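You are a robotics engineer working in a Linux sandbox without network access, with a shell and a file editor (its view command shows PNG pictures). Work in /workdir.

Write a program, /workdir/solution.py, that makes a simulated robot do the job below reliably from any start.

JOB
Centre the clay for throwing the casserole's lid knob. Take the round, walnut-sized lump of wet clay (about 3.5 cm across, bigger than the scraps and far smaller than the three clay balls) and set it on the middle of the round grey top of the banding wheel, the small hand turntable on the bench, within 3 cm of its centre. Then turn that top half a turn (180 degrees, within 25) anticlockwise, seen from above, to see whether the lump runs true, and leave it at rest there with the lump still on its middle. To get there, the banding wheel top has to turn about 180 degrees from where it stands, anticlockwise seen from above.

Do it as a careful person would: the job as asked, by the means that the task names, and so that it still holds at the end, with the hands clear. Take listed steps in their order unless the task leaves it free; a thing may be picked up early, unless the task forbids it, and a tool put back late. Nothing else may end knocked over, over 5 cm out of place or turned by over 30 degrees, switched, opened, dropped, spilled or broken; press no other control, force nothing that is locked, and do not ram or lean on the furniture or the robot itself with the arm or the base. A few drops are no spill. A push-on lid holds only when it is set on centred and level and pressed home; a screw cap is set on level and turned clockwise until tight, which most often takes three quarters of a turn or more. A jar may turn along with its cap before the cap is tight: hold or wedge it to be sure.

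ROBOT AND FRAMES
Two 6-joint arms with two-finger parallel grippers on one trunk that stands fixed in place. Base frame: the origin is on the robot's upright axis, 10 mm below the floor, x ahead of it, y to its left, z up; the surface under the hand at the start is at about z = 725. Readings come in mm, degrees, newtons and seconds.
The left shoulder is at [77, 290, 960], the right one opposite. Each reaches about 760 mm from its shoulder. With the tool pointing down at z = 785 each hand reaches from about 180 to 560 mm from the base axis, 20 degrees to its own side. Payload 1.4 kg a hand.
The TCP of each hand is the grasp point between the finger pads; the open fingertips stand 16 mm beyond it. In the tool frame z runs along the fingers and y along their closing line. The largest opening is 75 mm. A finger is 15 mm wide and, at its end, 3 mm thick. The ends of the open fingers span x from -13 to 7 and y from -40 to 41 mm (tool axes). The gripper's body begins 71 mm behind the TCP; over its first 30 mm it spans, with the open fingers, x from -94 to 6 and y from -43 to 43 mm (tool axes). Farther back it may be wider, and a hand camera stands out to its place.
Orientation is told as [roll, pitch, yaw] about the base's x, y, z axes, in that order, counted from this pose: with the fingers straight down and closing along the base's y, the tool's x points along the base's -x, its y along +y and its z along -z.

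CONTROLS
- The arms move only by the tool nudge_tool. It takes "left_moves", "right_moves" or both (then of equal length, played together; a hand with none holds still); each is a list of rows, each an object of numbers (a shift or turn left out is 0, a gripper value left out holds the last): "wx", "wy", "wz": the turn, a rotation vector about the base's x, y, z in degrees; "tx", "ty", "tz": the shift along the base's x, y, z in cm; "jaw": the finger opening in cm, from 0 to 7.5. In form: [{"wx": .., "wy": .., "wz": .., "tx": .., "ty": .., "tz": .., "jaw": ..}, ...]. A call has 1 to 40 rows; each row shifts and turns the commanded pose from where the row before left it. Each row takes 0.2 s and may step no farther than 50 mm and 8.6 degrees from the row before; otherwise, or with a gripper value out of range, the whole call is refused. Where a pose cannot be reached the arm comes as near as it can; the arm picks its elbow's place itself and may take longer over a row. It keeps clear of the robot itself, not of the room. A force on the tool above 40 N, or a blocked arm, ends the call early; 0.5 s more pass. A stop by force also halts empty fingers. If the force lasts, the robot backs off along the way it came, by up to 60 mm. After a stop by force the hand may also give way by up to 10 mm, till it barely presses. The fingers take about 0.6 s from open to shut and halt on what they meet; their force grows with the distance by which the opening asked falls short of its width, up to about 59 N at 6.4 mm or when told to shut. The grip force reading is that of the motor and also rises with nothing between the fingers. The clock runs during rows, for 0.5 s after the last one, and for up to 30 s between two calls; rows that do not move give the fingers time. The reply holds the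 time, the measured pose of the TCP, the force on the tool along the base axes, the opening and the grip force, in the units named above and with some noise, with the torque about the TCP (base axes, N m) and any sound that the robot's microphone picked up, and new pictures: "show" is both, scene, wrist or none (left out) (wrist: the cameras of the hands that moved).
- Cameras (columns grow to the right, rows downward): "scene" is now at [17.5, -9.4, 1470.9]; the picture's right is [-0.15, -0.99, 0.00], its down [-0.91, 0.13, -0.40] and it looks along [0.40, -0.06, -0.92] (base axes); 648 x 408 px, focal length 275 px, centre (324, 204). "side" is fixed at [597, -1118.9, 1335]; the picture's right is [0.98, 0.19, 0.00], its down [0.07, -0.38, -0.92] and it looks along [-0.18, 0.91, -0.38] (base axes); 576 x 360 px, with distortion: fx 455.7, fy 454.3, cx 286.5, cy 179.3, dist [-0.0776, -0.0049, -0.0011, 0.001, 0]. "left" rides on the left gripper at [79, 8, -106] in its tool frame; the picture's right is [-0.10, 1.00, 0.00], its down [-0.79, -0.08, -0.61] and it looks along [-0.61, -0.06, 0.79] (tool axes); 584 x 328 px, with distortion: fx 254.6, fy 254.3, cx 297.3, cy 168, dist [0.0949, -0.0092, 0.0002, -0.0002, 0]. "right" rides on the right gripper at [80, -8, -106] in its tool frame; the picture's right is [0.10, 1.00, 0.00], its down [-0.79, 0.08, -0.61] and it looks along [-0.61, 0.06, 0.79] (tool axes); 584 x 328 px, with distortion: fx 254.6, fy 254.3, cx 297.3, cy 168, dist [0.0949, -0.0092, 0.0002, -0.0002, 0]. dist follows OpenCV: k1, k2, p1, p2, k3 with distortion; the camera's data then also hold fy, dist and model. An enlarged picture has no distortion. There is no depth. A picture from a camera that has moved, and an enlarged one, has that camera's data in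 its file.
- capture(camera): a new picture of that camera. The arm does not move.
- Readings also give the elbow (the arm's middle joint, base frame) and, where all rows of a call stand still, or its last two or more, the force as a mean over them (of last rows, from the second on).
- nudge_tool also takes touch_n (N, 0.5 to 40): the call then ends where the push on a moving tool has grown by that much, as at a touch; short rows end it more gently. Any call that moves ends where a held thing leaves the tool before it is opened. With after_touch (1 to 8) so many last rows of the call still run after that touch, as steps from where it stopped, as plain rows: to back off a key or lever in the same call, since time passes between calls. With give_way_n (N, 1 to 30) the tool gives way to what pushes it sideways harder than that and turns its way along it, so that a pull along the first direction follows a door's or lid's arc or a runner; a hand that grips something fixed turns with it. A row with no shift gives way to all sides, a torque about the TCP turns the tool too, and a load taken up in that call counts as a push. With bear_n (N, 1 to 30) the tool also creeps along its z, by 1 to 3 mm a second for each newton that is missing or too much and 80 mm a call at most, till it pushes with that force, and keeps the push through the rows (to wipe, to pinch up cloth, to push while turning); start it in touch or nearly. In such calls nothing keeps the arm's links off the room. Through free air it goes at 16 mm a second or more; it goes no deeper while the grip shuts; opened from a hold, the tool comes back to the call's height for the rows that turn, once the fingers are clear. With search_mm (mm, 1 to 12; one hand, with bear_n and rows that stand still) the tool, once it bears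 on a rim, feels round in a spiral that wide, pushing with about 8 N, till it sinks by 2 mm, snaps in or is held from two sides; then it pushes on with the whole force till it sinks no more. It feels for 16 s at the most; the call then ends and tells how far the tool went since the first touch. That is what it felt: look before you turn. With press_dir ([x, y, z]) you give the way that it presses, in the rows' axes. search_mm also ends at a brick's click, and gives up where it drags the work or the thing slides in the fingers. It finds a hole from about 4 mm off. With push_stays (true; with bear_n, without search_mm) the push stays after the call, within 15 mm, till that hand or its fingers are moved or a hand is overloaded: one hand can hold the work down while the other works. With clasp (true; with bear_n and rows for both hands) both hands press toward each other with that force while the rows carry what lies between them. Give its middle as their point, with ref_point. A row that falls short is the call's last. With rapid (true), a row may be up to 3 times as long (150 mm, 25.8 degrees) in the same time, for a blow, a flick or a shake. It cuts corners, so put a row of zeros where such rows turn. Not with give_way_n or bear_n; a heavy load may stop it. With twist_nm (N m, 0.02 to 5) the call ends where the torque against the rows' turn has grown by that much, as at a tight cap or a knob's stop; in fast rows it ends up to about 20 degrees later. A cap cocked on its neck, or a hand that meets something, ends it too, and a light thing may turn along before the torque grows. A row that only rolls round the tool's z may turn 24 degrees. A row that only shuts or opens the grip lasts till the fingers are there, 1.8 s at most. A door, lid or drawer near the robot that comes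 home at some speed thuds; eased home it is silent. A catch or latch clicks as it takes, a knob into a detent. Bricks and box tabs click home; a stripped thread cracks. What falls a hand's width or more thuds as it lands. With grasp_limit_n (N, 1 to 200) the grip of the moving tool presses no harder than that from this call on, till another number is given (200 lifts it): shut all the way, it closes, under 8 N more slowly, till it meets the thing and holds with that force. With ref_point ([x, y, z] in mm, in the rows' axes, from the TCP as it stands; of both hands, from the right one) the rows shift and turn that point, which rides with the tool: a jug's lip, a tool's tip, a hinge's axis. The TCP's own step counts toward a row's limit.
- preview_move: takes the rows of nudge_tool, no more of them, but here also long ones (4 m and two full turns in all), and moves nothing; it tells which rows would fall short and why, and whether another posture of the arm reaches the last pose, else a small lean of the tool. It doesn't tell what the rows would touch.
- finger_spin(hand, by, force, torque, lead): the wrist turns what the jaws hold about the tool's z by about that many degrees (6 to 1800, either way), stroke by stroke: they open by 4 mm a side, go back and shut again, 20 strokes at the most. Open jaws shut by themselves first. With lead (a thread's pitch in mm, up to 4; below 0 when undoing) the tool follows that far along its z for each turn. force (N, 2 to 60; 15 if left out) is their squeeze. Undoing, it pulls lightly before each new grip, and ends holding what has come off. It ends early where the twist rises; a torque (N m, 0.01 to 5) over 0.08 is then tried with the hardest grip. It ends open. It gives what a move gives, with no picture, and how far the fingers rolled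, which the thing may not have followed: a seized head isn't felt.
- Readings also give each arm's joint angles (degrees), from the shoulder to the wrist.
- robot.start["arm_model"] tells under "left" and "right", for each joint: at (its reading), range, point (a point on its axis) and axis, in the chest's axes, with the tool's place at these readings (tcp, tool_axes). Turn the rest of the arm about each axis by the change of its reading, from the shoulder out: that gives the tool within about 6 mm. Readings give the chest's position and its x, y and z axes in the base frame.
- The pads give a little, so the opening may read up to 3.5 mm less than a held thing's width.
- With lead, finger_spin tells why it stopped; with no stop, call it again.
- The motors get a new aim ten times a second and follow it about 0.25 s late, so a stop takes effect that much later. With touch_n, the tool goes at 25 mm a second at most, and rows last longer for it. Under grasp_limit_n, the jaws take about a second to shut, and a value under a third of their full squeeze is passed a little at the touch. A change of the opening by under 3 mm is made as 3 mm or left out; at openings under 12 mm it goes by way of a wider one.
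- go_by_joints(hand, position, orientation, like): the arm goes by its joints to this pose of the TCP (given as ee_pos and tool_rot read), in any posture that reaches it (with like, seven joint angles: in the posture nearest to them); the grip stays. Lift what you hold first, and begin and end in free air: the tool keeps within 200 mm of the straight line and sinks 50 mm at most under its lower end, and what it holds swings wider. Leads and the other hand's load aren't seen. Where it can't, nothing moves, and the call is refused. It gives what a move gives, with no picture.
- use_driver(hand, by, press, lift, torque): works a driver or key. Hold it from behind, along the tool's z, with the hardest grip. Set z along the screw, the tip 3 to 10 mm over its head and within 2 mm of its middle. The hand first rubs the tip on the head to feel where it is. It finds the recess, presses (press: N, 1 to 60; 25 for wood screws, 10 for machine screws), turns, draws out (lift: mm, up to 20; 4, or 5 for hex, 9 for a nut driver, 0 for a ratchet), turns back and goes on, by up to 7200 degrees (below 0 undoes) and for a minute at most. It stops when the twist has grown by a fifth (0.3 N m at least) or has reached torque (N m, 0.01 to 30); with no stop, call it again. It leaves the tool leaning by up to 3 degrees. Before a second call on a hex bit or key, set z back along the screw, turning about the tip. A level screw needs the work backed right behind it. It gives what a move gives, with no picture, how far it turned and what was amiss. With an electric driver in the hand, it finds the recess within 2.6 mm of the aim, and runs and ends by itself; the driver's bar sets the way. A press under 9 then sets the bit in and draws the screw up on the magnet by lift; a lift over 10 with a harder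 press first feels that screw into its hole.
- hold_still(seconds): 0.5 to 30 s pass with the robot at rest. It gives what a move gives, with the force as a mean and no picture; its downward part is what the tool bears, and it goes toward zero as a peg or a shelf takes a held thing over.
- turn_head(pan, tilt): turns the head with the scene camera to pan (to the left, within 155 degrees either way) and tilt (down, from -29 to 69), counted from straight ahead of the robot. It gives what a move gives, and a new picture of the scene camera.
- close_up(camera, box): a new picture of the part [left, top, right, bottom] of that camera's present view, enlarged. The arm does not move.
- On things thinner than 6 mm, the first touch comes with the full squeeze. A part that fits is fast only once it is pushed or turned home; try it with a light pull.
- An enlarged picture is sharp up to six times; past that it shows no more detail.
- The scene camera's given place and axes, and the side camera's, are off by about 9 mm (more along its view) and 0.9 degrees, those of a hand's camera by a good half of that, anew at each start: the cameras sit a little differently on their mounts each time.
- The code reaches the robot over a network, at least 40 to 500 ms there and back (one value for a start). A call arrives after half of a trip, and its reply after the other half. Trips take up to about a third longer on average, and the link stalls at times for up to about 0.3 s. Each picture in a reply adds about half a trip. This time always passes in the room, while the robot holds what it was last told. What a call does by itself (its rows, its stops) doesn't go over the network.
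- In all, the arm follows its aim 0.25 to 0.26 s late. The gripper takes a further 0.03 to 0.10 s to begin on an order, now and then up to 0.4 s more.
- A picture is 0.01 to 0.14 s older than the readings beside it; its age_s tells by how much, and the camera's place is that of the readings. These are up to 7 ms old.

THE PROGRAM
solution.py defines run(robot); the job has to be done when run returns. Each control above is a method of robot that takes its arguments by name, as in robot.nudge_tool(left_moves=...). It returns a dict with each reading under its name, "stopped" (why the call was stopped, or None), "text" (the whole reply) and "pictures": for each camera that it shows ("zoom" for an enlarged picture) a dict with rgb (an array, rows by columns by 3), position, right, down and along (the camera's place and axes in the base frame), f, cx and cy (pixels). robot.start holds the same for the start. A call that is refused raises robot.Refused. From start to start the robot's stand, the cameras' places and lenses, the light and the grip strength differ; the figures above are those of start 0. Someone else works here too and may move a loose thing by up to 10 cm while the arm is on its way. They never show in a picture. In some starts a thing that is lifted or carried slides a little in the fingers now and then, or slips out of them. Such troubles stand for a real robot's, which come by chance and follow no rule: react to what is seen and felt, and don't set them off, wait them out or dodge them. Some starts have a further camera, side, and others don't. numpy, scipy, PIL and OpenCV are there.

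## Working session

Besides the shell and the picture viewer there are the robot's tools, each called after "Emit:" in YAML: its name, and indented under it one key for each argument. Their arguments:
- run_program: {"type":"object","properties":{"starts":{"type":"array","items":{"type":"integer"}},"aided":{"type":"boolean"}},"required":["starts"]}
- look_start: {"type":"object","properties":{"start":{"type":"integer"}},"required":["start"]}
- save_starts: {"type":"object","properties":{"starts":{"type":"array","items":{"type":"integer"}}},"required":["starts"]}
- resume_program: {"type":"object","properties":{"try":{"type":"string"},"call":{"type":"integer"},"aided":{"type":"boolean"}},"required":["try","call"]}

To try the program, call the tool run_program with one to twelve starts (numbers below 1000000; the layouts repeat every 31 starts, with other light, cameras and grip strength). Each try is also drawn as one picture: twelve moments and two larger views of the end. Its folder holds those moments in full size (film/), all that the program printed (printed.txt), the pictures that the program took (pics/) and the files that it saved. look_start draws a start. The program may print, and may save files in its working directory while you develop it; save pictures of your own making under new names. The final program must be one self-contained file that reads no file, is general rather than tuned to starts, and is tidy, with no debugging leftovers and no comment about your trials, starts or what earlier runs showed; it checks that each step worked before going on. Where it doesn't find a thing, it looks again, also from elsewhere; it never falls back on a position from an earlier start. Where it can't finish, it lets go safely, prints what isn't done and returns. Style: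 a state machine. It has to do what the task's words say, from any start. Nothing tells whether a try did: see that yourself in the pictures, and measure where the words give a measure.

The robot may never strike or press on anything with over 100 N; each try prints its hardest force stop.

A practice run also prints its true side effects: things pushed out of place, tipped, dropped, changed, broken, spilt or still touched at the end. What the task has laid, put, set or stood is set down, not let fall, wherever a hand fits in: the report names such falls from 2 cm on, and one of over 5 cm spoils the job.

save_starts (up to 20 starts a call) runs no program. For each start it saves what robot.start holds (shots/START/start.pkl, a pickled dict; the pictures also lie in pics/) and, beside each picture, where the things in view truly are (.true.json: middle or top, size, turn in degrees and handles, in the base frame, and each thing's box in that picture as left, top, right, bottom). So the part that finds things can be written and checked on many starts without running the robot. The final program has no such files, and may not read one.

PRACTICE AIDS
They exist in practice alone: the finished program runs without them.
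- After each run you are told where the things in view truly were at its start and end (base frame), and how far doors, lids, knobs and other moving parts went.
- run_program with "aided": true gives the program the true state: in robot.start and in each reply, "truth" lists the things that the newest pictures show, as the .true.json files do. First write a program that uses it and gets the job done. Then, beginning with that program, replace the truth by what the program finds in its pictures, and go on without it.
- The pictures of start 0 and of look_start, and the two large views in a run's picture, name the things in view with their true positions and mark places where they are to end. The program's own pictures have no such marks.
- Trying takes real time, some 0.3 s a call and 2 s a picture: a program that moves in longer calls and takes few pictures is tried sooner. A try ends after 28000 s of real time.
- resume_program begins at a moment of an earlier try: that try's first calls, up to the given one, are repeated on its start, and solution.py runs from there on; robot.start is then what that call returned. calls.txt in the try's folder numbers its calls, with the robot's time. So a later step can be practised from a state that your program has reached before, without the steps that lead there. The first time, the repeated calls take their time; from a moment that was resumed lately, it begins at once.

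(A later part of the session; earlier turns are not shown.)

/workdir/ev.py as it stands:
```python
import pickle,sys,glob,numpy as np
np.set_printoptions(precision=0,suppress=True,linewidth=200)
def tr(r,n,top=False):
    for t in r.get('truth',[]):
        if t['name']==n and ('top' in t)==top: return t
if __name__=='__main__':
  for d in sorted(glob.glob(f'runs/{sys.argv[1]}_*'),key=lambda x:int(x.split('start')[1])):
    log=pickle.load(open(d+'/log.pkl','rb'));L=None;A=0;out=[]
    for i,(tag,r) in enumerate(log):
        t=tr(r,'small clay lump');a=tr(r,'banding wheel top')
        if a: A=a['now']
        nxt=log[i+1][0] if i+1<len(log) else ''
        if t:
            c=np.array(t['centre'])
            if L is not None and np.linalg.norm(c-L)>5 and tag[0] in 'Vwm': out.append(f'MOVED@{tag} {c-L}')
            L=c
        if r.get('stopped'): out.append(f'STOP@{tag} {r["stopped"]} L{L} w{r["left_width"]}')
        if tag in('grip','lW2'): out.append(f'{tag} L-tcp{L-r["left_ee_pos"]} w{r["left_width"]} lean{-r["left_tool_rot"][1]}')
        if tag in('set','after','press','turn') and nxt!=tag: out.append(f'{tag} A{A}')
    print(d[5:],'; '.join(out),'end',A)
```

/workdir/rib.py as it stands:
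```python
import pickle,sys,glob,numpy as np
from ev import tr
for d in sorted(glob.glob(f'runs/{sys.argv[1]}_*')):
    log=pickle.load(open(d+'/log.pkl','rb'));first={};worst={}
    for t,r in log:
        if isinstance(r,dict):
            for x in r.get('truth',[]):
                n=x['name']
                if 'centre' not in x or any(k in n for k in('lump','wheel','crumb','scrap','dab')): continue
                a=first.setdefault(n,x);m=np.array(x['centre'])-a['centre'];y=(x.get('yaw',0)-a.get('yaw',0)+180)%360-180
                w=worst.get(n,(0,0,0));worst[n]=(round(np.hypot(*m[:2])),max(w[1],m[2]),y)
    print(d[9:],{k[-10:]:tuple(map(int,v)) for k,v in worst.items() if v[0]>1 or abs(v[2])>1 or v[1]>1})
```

Emit:
run_program:
  starts: [27,58,89]
  aided: true

```text
start 27: the program ran to its end; ended at 412 s after 327 calls; force stops 0; side effects: none; picture: runs/013_start27/film.png
truly, at the start (base frame, mm): small clay lump middle [598.0, 216.0, 732.0]; banding wheel top [688.0, -221.0, 800.0], turned -145.0 degrees; banding wheel top middle [688.0, -221.0, 791.0], turned to -0.0 degrees (shut 0.0, open 360.0); wet clay dab middle [412.0, 193.0, 732.0]; muddy round sponge middle [485.0, 166.0, 730.0]; pointed wooden rib middle [573.0, 163.0, 722.0], turned -45.0 degrees; dry clay crumb middle [372.0, 297.0, 640.0], turned -35.0 degrees; dry clay crumb middle [301.0, 347.0, 646.0], turned -25.0 degrees; square wooden rib middle [554.0, 300.0, 721.0], turned -45.0 degrees; dry clay crumb middle [400.0, 328.0, 640.0], turned 25.0 degrees; dry clay crumb middle [421.0, 319.0, 640.0], turned 55.0 degrees; dry clay chip middle [445.0, 304.0, 640.0], turned -45.0 degrees; dry clay crumb middle [279.0, 369.0, 641.0], turned -45.0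 degrees; dry clay chip middle [459.0, 318.0, 640.0], turned -45.0 degrees; dry clay scrap middle [608.0, 278.0, 725.0], turned 54.0 degrees; banding wheel middle [688.0, -221.0, 744.0], turned -145.0 degrees
truly, at the end (base frame, mm): small clay lump middle [685.0, -228.0, 813.0]; banding wheel top [688.0, -221.0, 800.0], turned 42.0 degrees; banding wheel top middle [688.0, -221.0, 791.0], turned to 187.5 degrees (shut 0.0, open 360.0); wet clay casserole middle [353.0, 502.0, 767.0]; muddy throwing bat middle [353.0, 502.0, 687.0], turned -45.0 degrees; wheel head middle [353.0, 502.0, 674.0], turned to 0.0 degrees (shut 0.0, open 360.0); dry clay crumb middle [279.0, 369.0, 641.0], turned -45.0 degrees; dry clay crumb middle [301.0, 347.0, 646.0], turned -25.0 degrees; dry clay crumb middle [427.0, 365.0, 641.0], turned 5.0 degrees; dry clay crumb middle [458.0, 389.0, 639.0], turned 85.0 degrees; dry clay crumb middle [400.0, 328.0, 640.0], turned 25.0 degrees; wet clay dab middle [412.0, 193.0, 732.0]; square wooden rib middle [554.0, 300.0, 721.0], turned -45.0 degrees; dry clay crumb middle [372.0, 297.0, 640.0], turned -35.0 degrees; dry clay crumb middle [421.0, 319.0, 640.0], turned 55.0 degrees; dry clay chip middle [470.0, 335.0, 640.0], turned -45.0 degrees
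truly, parts that move: banding wheel top turns from 0 (shut) to 360 (open) degrees: -0 at the start, -3.7 to 198.8 on the way, 187.5 at the end; wheel head turns from 0 (shut) to 360 (open) degrees: 0 at the start, 0 to 0 on the way, 0 at the end; top bench drawer slides from 0 (shut) to 360 (open) mm: 0 at the start, 0 to 0 on the way, 0 at the end; wheel reverse switch turns from 0 (shut) to 24 (open) degrees: -0 at the start, -0 to -0 on the way, -0 at the end; middle bench drawer slides from 0 (shut) to 360 (open) mm: 0 at the start, 0 to 0 on the way, 0 at the end; kitchen scale tare button slides from 0 (shut) to 2 (open) mm: -0 at the start, -0 to -0 on the way, -0 at the end
The lump is 8 mm off the middle, the top at 187 degrees.
Done.

start 58: the program ran to its end; ended at 298 s after 235 calls; force stops 0; side effects: none; picture: runs/013_start58/film.png
truly, at the start (base frame, mm): small clay lump middle [598.0, 216.0, 736.0]; banding wheel top [688.0, -221.0, 803.0], turned -145.0 degrees; banding wheel top middle [688.0, -221.0, 795.0], turned to -0.0 degrees (shut 0.0, open 360.0); wet clay dab middle [412.0, 193.0, 735.0]; muddy round sponge middle [485.0, 166.0, 734.0]; pointed wooden rib middle [573.0, 163.0, 725.0], turned -45.0 degrees; dry clay crumb middle [372.0, 297.0, 644.0], turned -35.0 degrees; dry clay crumb middle [301.0, 347.0, 650.0], turned -25.0 degrees; dry clay crumb middle [400.0, 328.0, 643.0], turned 25.0 degrees; square wooden rib middle [554.0, 300.0, 725.0], turned -45.0 degrees; dry clay crumb middle [421.0, 319.0, 644.0], turned 55.0 degrees; dry clay chip middle [445.0, 304.0, 644.0], turned -45.0 degrees; dry clay crumb middle [279.0, 369.0, 644.0], turned -45.0 degrees; dry clay chip middle [459.0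, 318.0, 644.0], turned -45.0 degrees; dry clay crumb middle [427.0, 365.0, 645.0], turned 5.0 degrees; dry clay scrap middle [608.0, 278.0, 729.0], turned 54.0 degrees
truly, at the end (base frame, mm): small clay lump middle [689.0, -230.0, 817.0]; banding wheel top [688.0, -221.0, 803.0], turned 46.0 degrees; banding wheel top middle [688.0, -221.0, 795.0], turned to 191.3 degrees (shut 0.0, open 360.0); wet clay casserole middle [353.0, 502.0, 770.0]; muddy throwing bat middle [353.0, 502.0, 690.0], turned -45.0 degrees; wheel head middle [353.0, 502.0, 678.0], turned to 0.0 degrees (shut 0.0, open 360.0); dry clay crumb middle [279.0, 369.0, 644.0], turned -45.0 degrees; dry clay crumb middle [301.0, 347.0, 650.0], turned -25.0 degrees; dry clay crumb middle [427.0, 365.0, 645.0], turned 5.0 degrees; dry clay crumb middle [458.0, 389.0, 643.0], turned 85.0 degrees; dry clay crumb middle [400.0, 328.0, 643.0], turned 25.0 degrees; wet clay dab middle [412.0, 193.0, 735.0]; dry clay crumb middle [372.0, 297.0, 644.0], turned -35.0 degrees; square wooden rib middle [554.0, 300.0, 725.0], turned -45.0 degrees; dry clay crumb middle [421.0, 319.0, 644.0], turned 55.0 degrees; dry clay chip middle [470.0, 335.0, 643.0], turned -45.0 degrees
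truly, parts that move: banding wheel top turns from 0 (shut) to 360 (open) degrees: -0 at the start, -0 to 194.9 on the way, 191.3 at the end; wheel head turns from 0 (shut) to 360 (open) degrees: 0 at the start, 0 to 0 on the way, 0 at the end; top bench drawer slides from 0 (shut) to 360 (open) mm: 0 at the start, 0 to 0 on the way, 0 at the end; wheel reverse switch turns from 0 (shut) to 24 (open) degrees: -0 at the start, -0 to -0 on the way, -0 at the end; middle bench drawer slides from 0 (shut) to 360 (open) mm: 0 at the start, 0 to 0 on the way, 0 at the end; wheel power switch turns from 0 (shut) to 24 (open) degrees: -0 at the start, -0 to -0 on the way, -0 at the end
The lump is 8 mm off the middle, the top at 191 degrees.
Done.

start 89: the program ran to its end; ended at 341 s after 239 calls; force stops 0; side effects: none; picture: runs/013_start89/film.png
truly, at the start (base frame, mm): small clay lump middle [598.0, 216.0, 737.0]; banding wheel top [688.0, -221.0, 804.0], turned -145.0 degrees; banding wheel top middle [688.0, -221.0, 795.0], turned to -0.0 degrees (shut 0.0, open 360.0); wet clay dab middle [412.0, 193.0, 736.0]; muddy round sponge middle [485.0, 166.0, 734.0]; pointed wooden rib middle [573.0, 163.0, 726.0], turned -45.0 degrees; dry clay crumb middle [372.0, 297.0, 644.0], turned -35.0 degrees; square wooden rib middle [554.0, 300.0, 725.0], turned -45.0 degrees; dry clay crumb middle [301.0, 347.0, 650.0], turned -25.0 degrees; dry clay chip middle [445.0, 304.0, 645.0], turned -45.0 degrees; dry clay crumb middle [421.0, 319.0, 644.0], turned 55.0 degrees; dry clay crumb middle [400.0, 328.0, 644.0], turned 25.0 degrees; dry clay chip middle [459.0, 318.0, 645.0], turned -45.0 degrees; banding wheel middle [688.0, -221.0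, 748.0], turned -145.0 degrees; dry clay scrap middle [608.0, 278.0, 729.0], turned 54.0 degrees; dry clay crumb middle [279.0, 369.0, 645.0], turned -45.0 degrees
truly, at the end (base frame, mm): small clay lump middle [683.0, -225.0, 817.0]; banding wheel top [688.0, -221.0, 804.0], turned 45.0 degrees; banding wheel top middle [688.0, -221.0, 795.0], turned to 190.8 degrees (shut 0.0, open 360.0); wet clay casserole middle [353.0, 502.0, 771.0]; muddy throwing bat middle [353.0, 502.0, 691.0], turned -45.0 degrees; wheel head middle [353.0, 502.0, 678.0], turned to 0.0 degrees (shut 0.0, open 360.0); dry clay crumb middle [279.0, 369.0, 645.0], turned -45.0 degrees; dry clay crumb middle [301.0, 347.0, 650.0], turned -25.0 degrees; dry clay crumb middle [427.0, 365.0, 645.0], turned 5.0 degrees; dry clay crumb middle [458.0, 389.0, 643.0], turned 85.0 degrees; dry clay crumb middle [400.0, 328.0, 644.0], turned 25.0 degrees; wet clay dab middle [412.0, 193.0, 736.0]; square wooden rib middle [554.0, 300.0, 725.0], turned -45.0 degrees; dry clay crumb middle [372.0, 297.0, 644.0], turned -35.0 degrees; dry clay crumb middle [421.0, 319.0, 644.0], turned 55.0 degrees; dry clay chip middle [470.0, 335.0, 644.0], turned -45.0 degrees
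truly, parts that move: banding wheel top turns from 0 (shut) to 360 (open) degrees: -0 at the start, -0 to 197.1 on the way, 190.8 at the end; wheel head turns from 0 (shut) to 360 (open) degrees: 0 at the start, 0 to 0 on the way, 0 at the end; top bench drawer slides from 0 (shut) to 360 (open) mm: 0 at the start, 0 to 0 on the way, 0 at the end; wheel reverse switch turns from 0 (shut) to 24 (open) degrees: -0 at the start, -0 to -0 on the way, -0 at the end; kitchen scale tare button slides from 0 (shut) to 2 (open) mm: -0 at the start, -0 to -0 on the way, -0 at the end
The lump is 7 mm off the middle, the top at 190 degrees.
Done.
```

```bash
cd /workdir && cat runs/013_start27/printed.txt; grep -v '^   [0-9.]* [lr] 1 pos' runs/013_start27/dbg.txt | cut -c1-190 | grep -v 'None$' | head -220
```

```text
The lump is 8 mm off the middle, the top at 187 degrees.
Done.
== survey
   2.5 l 9 pos [ 303.   479.1 1015.8] err [-3.9 -0.3  0.8] lean 8.1 w 75.0 Fz -1.0 [598.0, 216.0, 732.0] -0.0  
   4.9 r 8 pos [ 305.1 -478.1 1015.5] err [-1.8  1.1  0.5] lean 8.4 w 75.0 Fz -3.7 [598.0, 216.0, 732.0] -0.0  
   find_wheel near [ 674.  -220.2  806. ] -> ('0.59', array([ 689.6, -219.8,  788.8]), array([-0.8, -0.2]))
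   turn_between 0.0 1.00
   find_lump near [660.  280.  721.8] -> ('1.76', array([598. , 218.1, 720.9]), 17.2)
== plan
== reach
   17.8 l 11 pos [499.3 231.5 827.8] err [ 0.1 -1.7  1.9] lean 21.7 w 61.9 Fz 1.0 [598.0, 216.0, 732.0] -0.0  
   find_lump near [598.  218.1 720.9] -> ('1.99', array([601.6, 215.3, 725.6]), 17.4)
   locate_lump [598.7 216.  727. ] 0.06
   19.8 l 3 pos [571.  220.9 803.1] err [1.9 0.3 2.1] lean 22.2 w 61.9 Fz 0.0 [598.0, 216.0, 732.0] -0.0  
   find_lump near [598.7 216.  727. ] -> ('1.91', array([600.2, 216.3, 728.2]), 17.6)
   locate_lump [598.3 216.8 730.5] 0.22
   21.6 l 2 pos [589.1 217.9 772.7] err [ 2.6 -0.7  2.2] lean 21.8 w 61.9 Fz 1.3 [598.0, 216.0, 732.0] -0.0  
   find_lump near [598.3 216.8 730.5] -> ('2.18', array([598.6, 215.5, 731. ]), 17.5)
   locate_lump [597.1 216.  732.9] 0.36
== grasp
== lower [597.1 216.  736.9] 20.0
== relax
   37.8 l 3 pos [596.6 216.9 740. ] err [ 3.8 -0.8  1.8] lean 22.8 w 61.9 Fz -0.1 [598.0, 216.0, 732.0] -0.0  
   find_lump near [597.1 216.  732.9] -> ('2.33', array([598.3, 214.9, 735. ]), 16.9)
   locate_lump [595.5 215.7 736.3] 0.61
   39.5 l 2 pos [609.3 214.5 746.5] err [ 4.1 -1.3  3.3] lean 23.3 w 61.9 Fz 1.8 [598.0, 216.0, 732.0] -0.0  
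   41.3 l 5 pos [604.5 216.2 769.8] err [ -0.7   0.4 -13.4] lean 21.8 w 61.9 Fz -2.7 [598.0, 216.0, 732.0] -0.0  
   42.7 l 3 pos [583.2 218.7 757.4] err [-0.5  1.1 -9.9] lean 20.8 w 61.9 Fz -1.9 [598.0, 216.0, 732.0] -0.0  
== lower [595.5 215.7 740.3] 20.0
== relax
   58.5 l 3 pos [594.6 217.  740. ] err [ 4.1 -0.3  1.9] lean 22.7 w 61.9 Fz 1.0 [598.0, 216.0, 732.0] -0.0  
   find_lump near [595.5 215.7 736.3] -> ('2.21', array([595.5, 216.4, 735.8]), 16.0)
   locate_lump [596.3 215.8 735.7] 1.15
== carry
   64.8 l 2 pos [605.9 215.4 745.3] err [3.  0.  2.2] lean 22.9 w 30.5 Fz 1.3 [609.0, 215.0, 738.0] -0.0  
   66.4 l 4 pos [600.7 215.9 759.6] err [ -2.2   0.5 -13.5] lean 21.5 w 30.5 Fz -1.4 [603.0, 216.0, 751.0] -0.0  
   68.3 l 5 pos [546.2 224.7 859.4] err [ 3.6  0.5 -4.4] lean 8.3 w 30.5 Fz -2.3 [547.0, 224.0, 850.0] -0.0  
   71.9 l 14 pos [423.  -56.2 863.6] err [ 3.   0.2 -0.2] lean 13.4 w 30.5 Fz -2.6 [422.0, -60.0, 854.0] -0.0  
   74.2 l 7 pos [453.9 -87.4 778.6] err [2.4 0.2 2.9] lean 21.7 w 30.5 Fz 0.7 [455.0, -91.0, 770.0] -0.0  
== set_down
== lower [451.5 -87.6 739.7] 30.0
== relax
   94.4 l 3 pos [458.5 -89.8 743.1] err [ 1.6 -0.2  3. ] lean 22.3 w 30.5 Fz 0.4 [458.0, -95.0, 735.0] -0.0  
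   100.6 l 2 pos [469.3 -99.9 748.7] err [ 3.5 -1.5  3.6] lean 23.2 w 62.4 Fz 1.4 [458.0, -94.0, 732.0] -0.0  
   102.4 l 5 pos [465.  -95.9 771.5] err [ -0.8   2.5 -13.6] lean 21.7 w 62.4 Fz -1.9 [458.0, -94.0, 732.0] -0.0  
== survey
   104.8 l 8 pos [428.3 -58.  949.6] err [  3.8  -1.7 -10.4] lean 22.0 w 62.4 Fz 0.3 [458.0, -94.0, 732.0] -0.0  
   108.5 l 14 pos [ 308.7  478.6 1013.3] err [ 1.8 -0.8 -1.7] lean 8.2 w 62.4 Fz -4.3 [458.0, -94.0, 732.0] -0.0  
   find_wheel near [ 689.6 -219.8  788.8] -> ('0.53', array([ 688.9, -219.6,  789.5]), array([-0.7, -0.1]))
   turn_between 0.0 0.98
   find_lump near [ 400.  -280.   722.5] -> ('1.85', array([459. , -93.3, 722.3]), 17.1)
   find_lump near [400.    0.  722.5] -> ('2.49', array([458.4, -93.1, 723.2]), 17.2)
== plan
== reach
   118.4 r 12 pos [ 396.4 -127.3  829. ] err [-1.  -2.5  0.8] lean 35.4 w 61.9 Fz 1.1 [458.0, -94.0, 732.0] -0.0  
   find_lump near [458.4 -93.1 723.2] -> ('2.08', array([471. , -70.1, 754.6]), 17.1)
   locate_lump [471.  -70.5 752.4] 1.02
   120.1 r 2 pos [447.1 -86.6 831.8] err [ 2.3 -1.5  5.4] lean 36.3 w 61.9 Fz 1.7 [458.0, -94.0, 732.0] -0.0  
   find_lump near [471.  -70.5 752.4] -> ('2.18', array([469.4, -72.4, 749. ]), 17.4)
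   locate_lump [463.9 -76.2 753.1] 1.45
   find_lump near [463.9 -76.2 753.1] -> ('2.38', array([462. , -76.1, 750. ]), 16.7)
   locate_lump [462.2 -75.6 748. ] 2.07
== grasp
   123.3 r 2 pos [457.5 -81.3 786.8] err [5.8 0.1 7.8] lean 36.3 w 61.9 Fz 2.3 [458.0, -94.0, 732.0] -0.0  
== lower [462.2 -75.6 752. ] 20.0
== relax
   139.0 r 3 pos [456.6 -84.5 752.6] err [ 0.8 -1.9  2. ] lean 35.8 w 61.9 Fz 2.0 [458.0, -94.0, 732.0] -0.0  
   find_lump near [462.2 -75.6 748. ] -> ('2.31', array([463. , -77.3, 746.7]), 17.6)
   locate_lump [460.6 -78.7 747.5] 2.23
== carry
   145.0 r 2 pos [468.1 -78.3 757.5] err [ 1.3 -1.7  1.9] lean 35.8 w 33.9 Fz 1.0 [469.0, -90.0, 736.0] -0.0  
   146.6 r 4 pos [462.8 -80.6 776.6] err [-4. -4. -9.] lean 34.3 w 33.9 Fz -4.1 [463.0, -93.0, 754.0] -0.0  
   148.4 r 5 pos [ 421.5 -104.4  865.5] err [ 1.  -3.5  1. ] lean 7.8 w 33.9 Fz -0.1 [418.0, -119.0, 858.0] -0.0  
   151.1 r 9 pos [ 617.2 -228.6  897.3] err [1.9 0.4 2.8] lean 26.9 w 33.9 Fz -3.5 [594.0, -224.0, 877.0] -0.0  
   153.4 r 2 pos [ 587.7 -233.1  910.6] err [ 2.1 -0.3 -8.9] lean 22.0 w 33.9 Fz 0.1 [565.0, -229.0, 892.0] -0.0  
   155.9 r 3 pos [ 639.8 -225.3  875. ] err [-0.3  0.5  0.5] lean 30.2 w 33.9 Fz -2.1 [617.0, -222.0, 853.0] -0.0  
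   turn_between 0.0 0.43
   158.9 r 3 pos [ 677.8 -222.4  862.8] err [ 0.8 -1.3  4.3] lean 38.6 w 33.9 Fz 0.8 [657.0, -217.0, 836.0] -0.0  
== set_down
== lower [ 677.  -221.1  807.5] 45.0
== relax
   173.0 r 3 pos [ 685.5 -221.1  842.2] err [ 1.2 -0.1  2.4] lean 39.7 w 33.6 Fz -0.7 [665.0, -215.0, 815.0] -3.7  
   178.4 r 2 pos [ 697.1 -219.3  849.2] err [0.4 0.1 4.4] lean 42.6 w 61.6 Fz 0.9 [666.0, -216.0, 813.0] -3.7  
   180.2 r 5 pos [ 696.9 -219.7  872.3] err [  0.2  -0.3 -12.5] lean 43.4 w 61.6 Fz -2.3 [666.0, -216.0, 813.0] -3.7  
== survey
   181.9 r 4 pos [ 633.9 -227.8  945.9] err [  0.7  -0.1 -14.1] lean 35.5 w 61.6 Fz -3.8 [666.0, -216.0, 813.0] -3.7  
   184.7 r 10 pos [ 310.1 -481.1 1011. ] err [ 3.2 -1.9 -4. ] lean 7.0 w 61.6 Fz 1.2 [666.0, -216.0, 813.0] -3.7  
   find_wheel near [ 688.9 -219.6  789.5] -> ('0.53', array([ 689.2, -219.7,  789.1]), array([-0.6, -0.2]))
   turn_between 356.0 0.97
   find_lump near [ 689.2 -219.7  803.1] -> ('2.36', array([ 667.5, -213.5,  803.1]), 17.3)
== plan
== reach
   188.9 r 11 pos [ 565.5 -228.8  912.2] err [-3.  -1.2  4.1] lean 36.6 w 61.6 Fz -1.1 [666.0, -216.0, 813.0] -3.7  
   find_lump near [ 667.5 -213.5  803.1] -> ('1.75', array([ 689.3, -210.6,  837.2]), 19.6)
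   locate_lump [ 661.7 -215.2  847.7] 1.56
   190.7 r 2 pos [ 631.5 -221.1  930.3] err [-0.5 -1.7  8.6] lean 38.3 w 61.6 Fz -2.5 [666.0, -216.0, 813.0] -3.7  
   find_lump near [ 661.7 -215.2  847.7] -> ('2.29', array([ 667.9, -219.2,  855.2]), 16.0)
   locate_lump [ 684.2 -215.9  841.5] 3.38
   192.5 r 2 pos [ 672.5 -216.9  887.1] err [0.2 0.6 5.6] lean 42.9 w 61.6 Fz 2.1 [666.0, -216.0, 813.0] -3.7  
   find_lump near [ 684.2 -215.9  841.5] -> ('1.96', array([ 682.9, -218.8,  837.7]), 18.2)
   locate_lump [ 683.  -218.9  837. ] 3.82
== grasp
   194.2 r 2 pos [ 669.4 -219.5  870.4] err [-1.7  1.   2.4] lean 42.4 w 61.6 Fz 2.0 [666.0, -216.0, 813.0] -3.7  
== lower [ 683.  -218.9  841. ] 20.0
== relax
   212.2 r 4 pos [ 676.9 -220.6  841.5] err [ 1.1 -0.6  2. ] lean 45.0 w 61.6 Fz 0.4 [665.0, -222.0, 813.0] 12.8  
   find_lump near [ 683.  -218.9  837. ] -> ('1.98', array([ 684.2, -219.9,  835.9]), 16.3)
   locate_lump [ 686.4 -219.9  835.7] 5.63
== carry
   218.2 r 2 pos [ 685.8 -218.6  853.5] err [-2.4 -0.2  9. ] lean 44.9 w 33.0 Fz -0.3 [674.0, -217.0, 826.0] 12.2  
   219.8 r 4 pos [ 684.5 -219.3  870.1] err [-3.7 -0.9 -4.4] lean 43.7 w 33.0 Fz -1.3 [671.0, -217.0, 842.0] 12.2  
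   221.2 r 3 pos [ 620.  -228.7  860.2] err [-3.8 -0.8 -3.9] lean 26.7 w 33.0 Fz -1.9 [601.0, -225.0, 841.0] 12.2  
   222.4 r 2 pos [ 611.7 -228.4  885.4] err [-3.8  0.7 -8.7] lean 26.3 w 33.0 Fz -0.8 [593.0, -227.0, 865.0] 12.2  
   find_wheel near [ 689.2 -219.7  789.1] -> ('0.29', array([ 719.4, -218.8,  826.2]), array([ 7.1, -0.2]))
   225.5 r 6 pos [ 695.9 -219.7  871.2] err [-3.4  0.4  7.9] lean 45.7 w 33.0 Fz 1.0 [682.0, -215.0, 843.0] 12.2  
== set_down
== lower [ 699.3 -220.1  831.3] 26.0
== relax
   241.6 r 3 pos [ 701.2 -217.7  842.7] err [-0.5  1.3  1.5] lean 47.5 w 33.0 Fz 0.8 [689.0, -214.0, 813.0] 20.3  
   247.1 r 2 pos [ 714.4 -215.7  857.8] err [ 0.3  1.7 11.6] lean 49.2 w 62.2 Fz -1.2 [689.0, -214.0, 813.0] 21.3  
   248.9 r 5 pos [ 711.9 -215.7  876.2] err [ -2.2   1.7 -10. ] lean 49.3 w 62.2 Fz -0.6 [689.0, -214.0, 813.0] 21.3  
== survey
   250.7 r 5 pos [ 646.1 -222.6  952.3] err [-0.6  1.5 -7.7] lean 39.6 w 62.2 Fz 0.9 [689.0, -214.0, 813.0] 21.3  
   253.7 r 11 pos [ 307.8 -477.3 1016. ] err [0.9 1.9 1. ] lean 8.2 w 62.2 Fz 2.0 [689.0, -214.0, 813.0] 21.3  
   find_wheel near [ 689.2 -219.7  789.1] -> ('0.51', array([ 689. , -219.6,  789.4]), array([-0.7, -0.2]))
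   turn_between 21.0 0.97
   find_lump near [ 689.  -219.6  803.4] -> ('2.29', array([ 689.1, -212. ,  804. ]), 17.3)
== turn
   263.3 r 15 pos [ 613.7 -232.   901. ] err [-1.7 -3.   6.6] lean 28.1 w 0.0 Fz -2.7 [689.0, -214.0, 813.0] 21.3  
   find_wheel near [ 689.  -219.6  789.4] -> ('0.29', array([ 714.4, -221.4,  835.3]), array([ 7.5, -4. ]))
   266.3 r 5 pos [ 658.2 -149.6  886. ] err [-3.6 -4.   6.4] lean 40.3 w 0.0 Fz 1.2 [689.0, -214.0, 813.0] 21.3  
== lower [ 661.8 -145.6  841.6] 26.0
   291.2 r 19 pos [ 625.5 -216.1  836.5] err [ 2.8 11.  18.9] lean 42.1 w 0.0 Fz 5.1 [683.0, -215.0, 813.0] 68.7  
   turn_between 70.0 0.38
   293.5 r 5 pos [ 632.2 -248.9  836.4] err [ 2.8  1.8 18.8] lean 42.2 w 0.0 Fz 3.5 [681.0, -218.0, 813.0] 96.5  
   turn_between 96.0 0.48
   295.4 r 3 pos [ 632.  -244.4  836.8] err [ 7.  -6.  19.2] lean 42.3 w 0.0 Fz 4.2 [681.0, -218.0, 813.0] 96.3  
   turn_between 97.0 0.49
   297.2 r 3 pos [ 628.8 -229.   836.8] err [ 6.4 -4.8 19.2] lean 42.4 w 0.0 Fz 3.6 [681.0, -217.0, 813.0] 84.2  
   turn_between 85.0 0.42
== relax
   299.4 r 4 pos [ 628.5 -230.2  838.5] err [-0.3 -1.2  1.7] lean 42.8 w 0.0 Fz 0.1 [682.0, -217.0, 813.0] 83.9  
   300.8 r 2 pos [ 639.6 -227.5  849.4] err [-1.6 -0.   7.6] lean 43.1 w 0.0 Fz 0.2 [682.0, -217.0, 813.0] 83.9  
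   302.6 r 5 pos [ 637.2 -229.3  870.8] err [ -4.   -1.8 -11. ] lean 41.1 w 0.0 Fz -2.0 [682.0, -217.0, 813.0] 83.9  
== survey
   304.4 r 5 pos [ 578.9 -237.1  965.7] err [-0.6 -0.7  5.7] lean 27.3 w 0.0 Fz -1.1 [682.0, -217.0, 813.0] 83.9  
   307.0 r 9 pos [ 305.6 -479.2 1011. ] err [-1.3 -0.  -4. ] lean 7.4 w 0.0 Fz 1.4 [682.0, -217.0, 813.0] 83.9  
   find_wheel near [ 689.  -219.6  789.4] -> ('0.52', array([ 690.1, -219.8,  788.1]), array([-0.6, -0.4]))
   turn_between 84.0 0.89
   find_lump near [ 690.1 -219.8  802.1] -> ('2.14', array([ 683. , -214. ,  802.1]), 18.7)
== turn
   312.9 r 15 pos [ 616.4 -231.8  903.5] err [ 0.2 -2.6 10.4] lean 28.7 w 0.0 Fz -2.8 [682.0, -217.0, 813.0] 83.9  
   find_wheel near [ 690.1 -219.8  788.1] -> ('0.27', array([ 716.7, -215.6,  836.7]), array([9. , 4.4]))
   315.8 r 5 pos [ 659.8 -151.3  884.8] err [-2.5 -1.2  7.9] lean 41.0 w 0.0 Fz 1.3 [682.0, -217.0, 813.0] 83.9  
== lower [ 662.3 -150.1  838.9] 26.0
   341.7 r 19 pos [ 628.1 -220.6  836.2] err [ 5.5 10.8 24.3] lean 43.3 w 0.0 Fz 5.9 [680.0, -223.0, 813.0] 136.2  
   turn_between 136.0 0.39
   343.9 r 5 pos [ 634.4 -249.3  836.7] err [ 7.   1.7 24.8] lean 43.6 w 0.0 Fz 3.7 [682.0, -226.0, 813.0] 161.9  
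   turn_between 161.0 0.45
   346.0 r 4 pos [ 634.1 -244.7  836.8] err [10.9 -9.  24.9] lean 43.8 w 0.0 Fz 4.8 [682.0, -226.0, 813.0] 162.5  
   turn_between 161.0 0.46
   348.1 r 4 pos [ 631.  -224.   836.7] err [ 9.  -4.2 24.8] lean 43.6 w 0.0 Fz 4.2 [681.0, -224.0, 813.0] 144.6  
   turn_between 142.0 0.41
   350.0 r 3 pos [ 631.4 -226.8  836.8] err [ 8.8  4.6 24.9] lean 43.6 w 0.0 Fz 5.6 [681.0, -224.0, 813.0] 143.0  
   turn_between 141.0 0.41
   351.8 r 3 pos [ 633.6 -241.8  837.1] err [ 8.5  2.3 25.2] lean 43.8 w 0.0 Fz 3.9 [681.0, -226.0, 813.0] 157.2  
   turn_between 156.0 0.47
== relax
   354.1 r 5 pos [ 633.9 -241.3  839.5] err [0.3 0.5 2.4] lean 44.6 w 0.0 Fz -0.6 [682.0, -226.0, 813.0] 158.6  
   355.3 r 2 pos [ 647.  -240.3  854.6] err [ 1.   0.2 12.5] lean 45.9 w 0.0 Fz 0.1 [682.0, -226.0, 813.0] 158.6  
   357.1 r 5 pos [ 642.8 -240.7  874.4] err [-3.2 -0.2 -7.7] lean 43.8 w 0.0 Fz -2.7 [682.0, -226.0, 813.0] 158.6  
== survey
   358.9 r 4 pos [ 585.9 -247.6  974.4] err [ 1.4 -1.  14.4] lean 29.4 w 0.0 Fz 2.8 [682.0, -226.0, 813.0] 158.6  
   361.5 r 9 pos [ 307.3 -479.  1017.5] err [0.4 0.2 2.5] lean 8.6 w 0.0 Fz 0.0 [682.0, -226.0, 813.0] 158.6  
   find_wheel near [ 690.1 -219.8  788.1] -> ('0.54', array([ 690.3, -219.9,  788.2]), array([-0.7, -0.4]))
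   turn_between 158.0 0.91
   find_lump near [ 690.3 -219.9  802.2] -> ('2.16', array([ 683.4, -223.3,  802.4]), 17.5)
== turn
   367.6 r 15 pos [ 616.5 -231.4  899.2] err [ 0.2 -2.1  6. ] lean 28.0 w 0.0 Fz 0.5 [682.0, -226.0, 813.0] 158.6  
   find_wheel near [ 690.3 -219.9  788.2] -> ('0.30', array([ 725.2, -214.1,  816.9]), array([5.7, 3.3]))
   370.1 r 4 pos [ 638.5 -188.4  867.5] err [-2.7 -4.2  5.8] lean 32.4 w 0.0 Fz -1.0 [682.0, -226.0, 813.0] 158.6  
== lower [ 641.2 -184.2  823.7] 26.0
   389.2 r 10 pos [ 636.8 -221.5  833.5] err [ 2.8  7.9 21.8] lean 34.2 w 0.0 Fz 5.7 [684.0, -228.0, 813.0] 181.5  
   turn_between 180.0 0.47
   391.1 r 3 pos [ 639.5 -241.4  833. ] err [ 2.5  2.1 21.3] lean 34.1 w 0.0 Fz 2.6 [686.0, -229.0, 813.0] 198.8  
   turn_between 198.0 0.45
   393.0 r 3 pos [ 639.1 -237.2  833. ] err [ 4.7 -4.9 21.3] lean 34.2 w 0.0 Fz 4.5 [686.0, -229.0, 813.0] 198.4  
   turn_between 198.0 0.45
   394.9 r 3 pos [ 637.6 -223.7  833.2] err [ 4.2 -3.  21.5] lean 34.1 w 0.0 Fz 3.0 [685.0, -228.0, 813.0] 187.3  
   turn_between 186.0 0.46
   396.5 r 2 pos [ 637.7 -226.1  833.4] err [ 4.   0.4 21.7] lean 34.3 w 0.0 Fz 7.2 [685.0, -228.0, 813.0] 187.0  
   turn_between 186.0 0.45
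   398.2 r 2 pos [ 638.  -227.7  833.3] err [ 3.6  4.6 21.6] lean 34.3 w 0.0 Fz 5.1 [685.0, -228.0, 813.0] 187.3  
   turn_between 186.0 0.44
== relax
   400.3 r 4 pos [ 637.5 -226.8  834.7] err [-0.5  0.9  1.4] lean 34.5 w 0.0 Fz 0.5 [685.0, -228.0, 813.0] 187.5  
   401.5 r 2 pos [ 650.  -225.8  847.9] err [-0.4  0.4  9.6] lean 35.3 w 0.0 Fz -0.2 [685.0, -228.0, 813.0] 187.5  
   403.3 r 5 pos [ 648.7 -227.   879.8] err [-1.7 -0.8  1.5] lean 34.4 w 0.0 Fz -0.8 [685.0, -228.0, 813.0] 187.5  
== survey
   405.1 r 5 pos [ 589.1 -234.2  951.7] err [-0.7  0.1 -8.3] lean 27.7 w 0.0 Fz -1.6 [685.0, -228.0, 813.0] 187.5  
   408.1 r 10 pos [ 305.3 -480.8 1014. ] err [-1.6 -1.6 -1. ] lean 8.2 w 0.0 Fz 3.2 [685.0, -228.0, 813.0] 187.5  
   find_wheel near [ 690.3 -219.9  788.2] -> ('0.48', array([ 689.5, -219.9,  788.8]), array([-0.6, -0.2]))
   turn_between 187.0 0.90
   find_lump near [ 689.5 -219.9  802.8] -> ('2.24', array([ 683.9, -225.3,  803.5]), 17.6)
== finish
   turn_between 187.0 0.90
```

View /workdir/runs/013_start27/film.png

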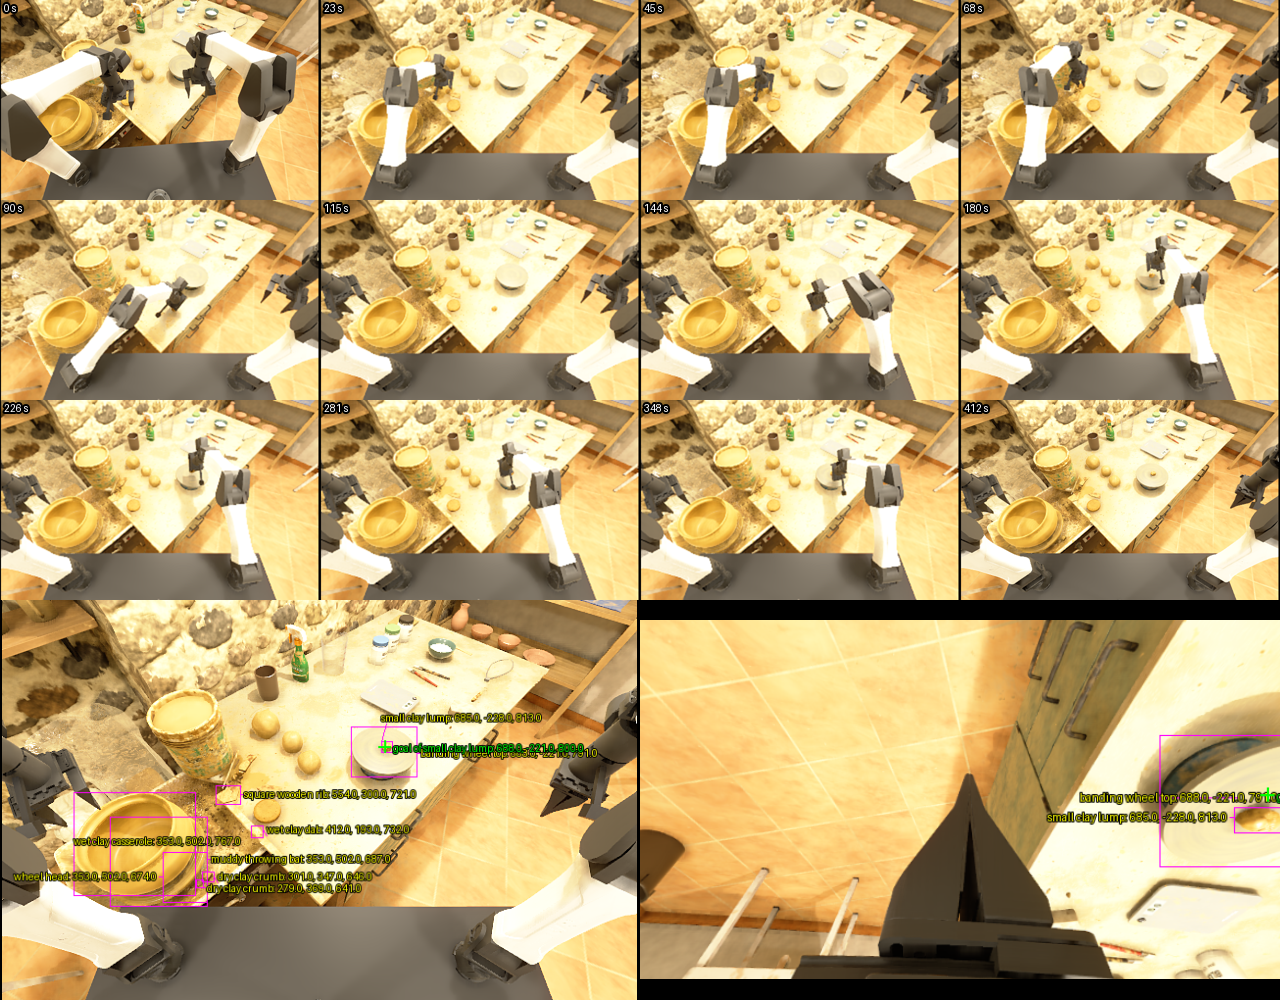

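```bash
cd /workdir && for n in 58 89; do echo "#### $n"; grep -E '^==|find_wheel|turn_between' runs/013_start$n/dbg.txt | grep -v -E 'lower|relax' | cut -c1-140 | tr -s ' ' | tr '\n' ';' | sed 's/array//g; s/find_wheel near//g; s/turn_between/tb/g'; echo; done; python rib.py 013; echo; for d in runs/012_start*; do grep -A4 -E '^== (carry|turn)' $d/dbg.txt >/dev/null; python - $d <<'E'
import sys,pickle,numpy as np
np.set_printoptions(precision=0,suppress=True)
log=pickle.load(open(sys.argv[1]+'/log.pkl','rb'));st='';o=[]
for t,r in log:
    if t in('survey','carry','turn'): st=t
    if t=='find_wheel':
        if st=='survey': W=r[1] if r else None
        else: o.append((st[0],None if not r else (round(r[0],2),r[1]-W,np.degrees(r[2]))))
print(sys.argv[1][9:],W,str(o).replace('array','').replace('np.float64',''))
E
done
```

```text
#### 58
== survey;  [ 673.6 -220.5 806. ] -> ('0.64', ([ 673.2, -223.3, 803.4]), ([-0.6, 0. ])); tb 0.0 1.00;== plan;== reach;== grasp;== carry;== set_down;== survey;  [ 673.2 -223.3 803.4] -> ('0.66', ([ 674. , -223.7, 802.7]), ([-0.6, -0.1])); tb 0.0 0.99;== plan;== reach;== grasp;== carry;  [ 674. -223.7 802.7] -> ('0.32', ([ 717. , -214.3, 828.5]), ([ 7.1, -0.1]));== set_down;== survey;  [ 674. -223.7 802.7] -> ('0.62', ([ 674.2, -223.8, 802.3]), ([-0.5, 0. ])); tb 23.0 0.98;== turn;  [ 674.2 -223.8 802.3] -> ('0.53', ([ 716.7, -212.3, 827.7]), ([ 6.9, -0.3])); tb 66.0 0.35; tb 108.0 0.50; tb 94.0 0.46; tb 87.0 0.41;== survey;  [ 674.2 -223.8 802.3] -> ('0.63', ([ 674.4, -223.9, 802.4]), ([-0.6, -0. ])); tb 87.0 0.93;== turn;  [ 674.4 -223.9 802.4] -> ('0.55', ([ 718.8, -213.4, 828.6]), ([ 7.6, -0.3])); tb 133.0 0.40; tb 170.0 0.47; tb 162.0 0.47; tb 141.0 0.41; tb 145.0 0.45; tb 159.0 0.47;== survey;  [ 674.4 -223.9 802.4] -> ('0.63', ([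 673.7, -223.6, 802.8]), ([-0.5, -0.1])); tb 159.0 0.86;== turn;  [ 673.7 -223.6 802.8] -> ('0.52', ([ 717.3, -212.1, 828.2]), ([ 7.5, -0.4])); tb 175.0 0.38; tb 193.0 0.35; tb 194.0 0.38; tb 194.0 0.37; tb 191.0 0.39;== survey;  [ 673.7 -223.6 802.8] -> ('0.57', ([ 674.1, -223.9, 802.4]), ([-0.4, -0. ])); tb 191.0 0.87;== finish; tb 191.0 0.86;
#### 89
== survey;  [ 690.1 -195.9 806. ] -> ('0.66', ([ 692.4, -202.9, 804.8]), ([-0.2, 0.7])); tb 0.0 1.00;== plan;== reach;== grasp;== carry;== set_down;== survey;  [ 692.4 -202.9 804.8] -> ('0.61', ([ 691.5, -202.8, 805.5]), ([-0.1, 0.8])); tb 0.0 0.98;== plan;== reach;== grasp;== carry;  [ 691.5 -202.8 805.5] -> ('0.44', ([ 722. , -219.4, 827.1]), ([7.6, 0.3]));== set_down;== survey;  [ 691.5 -202.8 805.5] -> ('0.59', ([ 692. , -203.1, 805.1]), ([-0.2, 0.9])); tb 28.0 0.97;== turn;  [ 692. -203.1 805.1] -> ('0.56', ([ 721.7, -216.9, 826.5]), ([7.2, 0.1])); tb 74.0 0.39; tb 112.0 0.52; tb 100.0 0.46; tb 89.0 0.45; tb 88.0 0.43; tb 95.0 0.45;== survey;  [ 692. -203.1 805.1] -> ('0.59', ([ 691.9, -202.8, 805.1]), ([-0.1, 0.7])); tb 95.0 0.91;== turn;  [ 691.9 -202.8 805.1] -> ('0.58', ([ 722. , -216.4, 827.1]), ([ 7.4, -0. ])); tb 139.0 0.41; tb 177.0 0.45; tb 171.0 0.47; tb 152.0 0.43; tb 155.0 0.44; tb 165.0 0.47;== survey;  [ 691.9 -202.8 805.1] -> ('0.63', ([ 692.6, -203. , 804.4]), ([-0.1, 0.6])); tb 166.0 0.89;== turn;  [ 692.6 -203. 804.4] -> ('0.56', ([ 721.4, -215.9, 826.3]), ([7.6, 0. ])); tb 176.0 0.44; tb 196.0 0.42; tb 196.0 0.42; tb 192.0 0.42;== survey;  [ 692.6 -203. 804.4] -> ('0.59', ([ 691.9, -202.9, 805.1]), ([-0. , 0.7])); tb 190.0 0.88;== finish; tb 190.0 0.88;
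start27 {' clay chip': (0, 5, 0)}
start58 {'wooden rib': (2, 0, 0), ' clay chip': (0, 5, 0)}
start89 {' clay chip': (0, 6, 0), 'wooden rib': (2, 0, 2)}

start12 [ 429. -138.  779.] [('c', ((0.35), ([-14., -12.,  35.]), ([ 1., -1.]))), ('t', ((0.38), ([-17.,  -7.,  23.]), ([-2.,  0.])))]
start23 [456. -85. 800.] [('c', ((0.37), ([ -9., -25.,   6.]), ([ 1., -1.]))), ('t', ((0.54), ([-12.,  -8.,   4.]), ([-0.,  1.])))]
start24 [ 434. -191.  793.] [('c', ((0.39), ([-15., -19.,  22.]), ([ 4., -3.]))), ('t', ((0.51), ([ 0., 19.,  3.]), ([2., 0.])))]
start25 [ 355. -181.  796.] [('c', ((0.43), ([ 15., -30.,  -4.]), ([ 1., -2.]))), ('t', ((0.48), ([17., -1., -0.]), ([-0.,  0.])))]
start26 [ 445. -140.  806.] [('c', ((0.52), ([ 6., -9., -3.]), ([-1., -3.]))), ('t', ((0.6), ([ 18.,  19., -15.]), ([2., 0.])))]
start27 [ 690. -220.  788.] []
start28 [ 438. -127.  796.] [('c', ((0.53), ([-10.,   6.,  -4.]), ([0., 0.]))), ('t', ((0.54), ([-5., 20., -3.]), ([ 4., -0.])))]
start29 [ 374. -171.  812.] [('c', ((0.41), ([  8., -16.,  -4.]), ([ 2., -2.]))), ('t', ((0.63), ([  5.,  -9., -15.]), ([-3., -3.])))]
start30 [ 425. -170.  787.] [('c', ((0.41), ([  2., -21.,  26.]), ([ 3., -3.]))), ('t', ((0.53), ([24., 11.,  8.]), ([ 3., -1.])))]
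start31 [ 407. -184.  779.] [('c', ((0.41), ([  0., -21.,  14.]), ([ 0., -0.]))), ('t', ((0.58), ([-18., -15.,   8.]), ([-8.,  0.])))]
start32 [ 386. -129.  798.] [('c', ((0.42), ([ 14.,  31., -18.]), ([-2.,  6.]))), ('t', ((0.53), ([13., 10., -7.]), ([1., 2.])))]
start33 [ 426. -129.  797.] [('c', ((0.52), ([-2., 24.,  1.]), ([-3.,  1.]))), ('t', ((0.45), ([-15.,   3.,   3.]), ([-3.,  2.])))]
```

```bash
cd /workdir && cat mont.py; ls runs/013_start27/pics | grep png | tr '\n' ' '; grep -n close_up runs/013_start27/calls.txt | cut -c1-110 | grep right | head -20; cat runs/013_start27/pics/$(ls runs/013_start27/pics | grep json | tail -1)
```

```text
import sys,cv2,numpy as np
def mont(ims,cols,out,scale=1.0,labels=None):
    h=max(i.shape[0] for i in ims);w=max(i.shape[1] for i in ims)
    rows=(len(ims)+cols-1)//cols
    M=np.zeros((rows*h,cols*w,3),np.uint8)
    for k,i in enumerate(ims):
        i=i.copy()
        if labels: cv2.putText(i,str(labels[k]),(5,20),0,0.6,(255,255,0),2)
        M[k//cols*h:k//cols*h+i.shape[0],k%cols*w:k%cols*w+i.shape[1]]=i
    if scale!=1: M=cv2.resize(M,None,fx=scale,fy=scale,interpolation=cv2.INTER_AREA if scale<1 else cv2.INTER_CUBIC)
    cv2.imwrite(out,M)
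if __name__=='__main__':
    out,cols,scale=sys.argv[1],int(sys.argv[2]),float(sys.argv[3])
    fs=sys.argv[4:]
    mont([cv2.imread(f) for f in fs],cols,out,scale,[f.replace('/pics','').replace('.png','')[-24:] for f in fs])
000_left.png 000_right.png 000_scene.png 000_side.png 003_scene.png 004_zoom.png 005_zoom.png 006_zoom.png 007_zoom.png 008_zoom.png 009_zoom.png 011_zoom.png 012_zoom.png 013_zoom.png 016_zoom.png 018_zoom.png 020_zoom.png 039_zoom.png 062_zoom.png 105_zoom.png 106_zoom.png 107_zoom.png 108_zoom.png 109_zoom.png 110_zoom.png 111_zoom.png 114_zoom.png 116_zoom.png 119_zoom.png 138_zoom.png 146_zoom.png 149_zoom.png 151_zoom.png 152_zoom.png 177_zoom.png 179_zoom.png 182_zoom.png 184_zoom.png 205_zoom.png 212_zoom.png 239_zoom.png 242_zoom.png 267_zoom.png 269_zoom.png 271_zoom.png 274_zoom.png 280_zoom.png 284_zoom.png 309_zoom.png 311_zoom.png 313_zoom.png 316_zoom.png 318_zoom.png 320_zoom.png 326_zoom.png 330_zoom.png 350_zoom.png 352_zoom.png 354_zoom.png 356_zoom.png 358_zoom.png 360_zoom.png 366_zoom.png 369_zoom.png {"position": [30.9, 0.0, 1482.4], "right": [-0.0003, -1.0, 0.0], "down": [-0.8388, 0.0003, -0.5445], "along": [0.5445, -0.0002, -0.8388], "f": 1318.6, "cx": 19.2, "cy": 450.2, "age_s": 0.039}
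```

```bash
cd /workdir && P=runs/013_start27/pics; python mont.py v/a.png 3 0.7 $P/146_zoom.png $P/149_zoom.png $P/151_zoom.png $P/212_zoom.png $P/242_zoom.png $P/284_zoom.png
```

```text
(no output)
```

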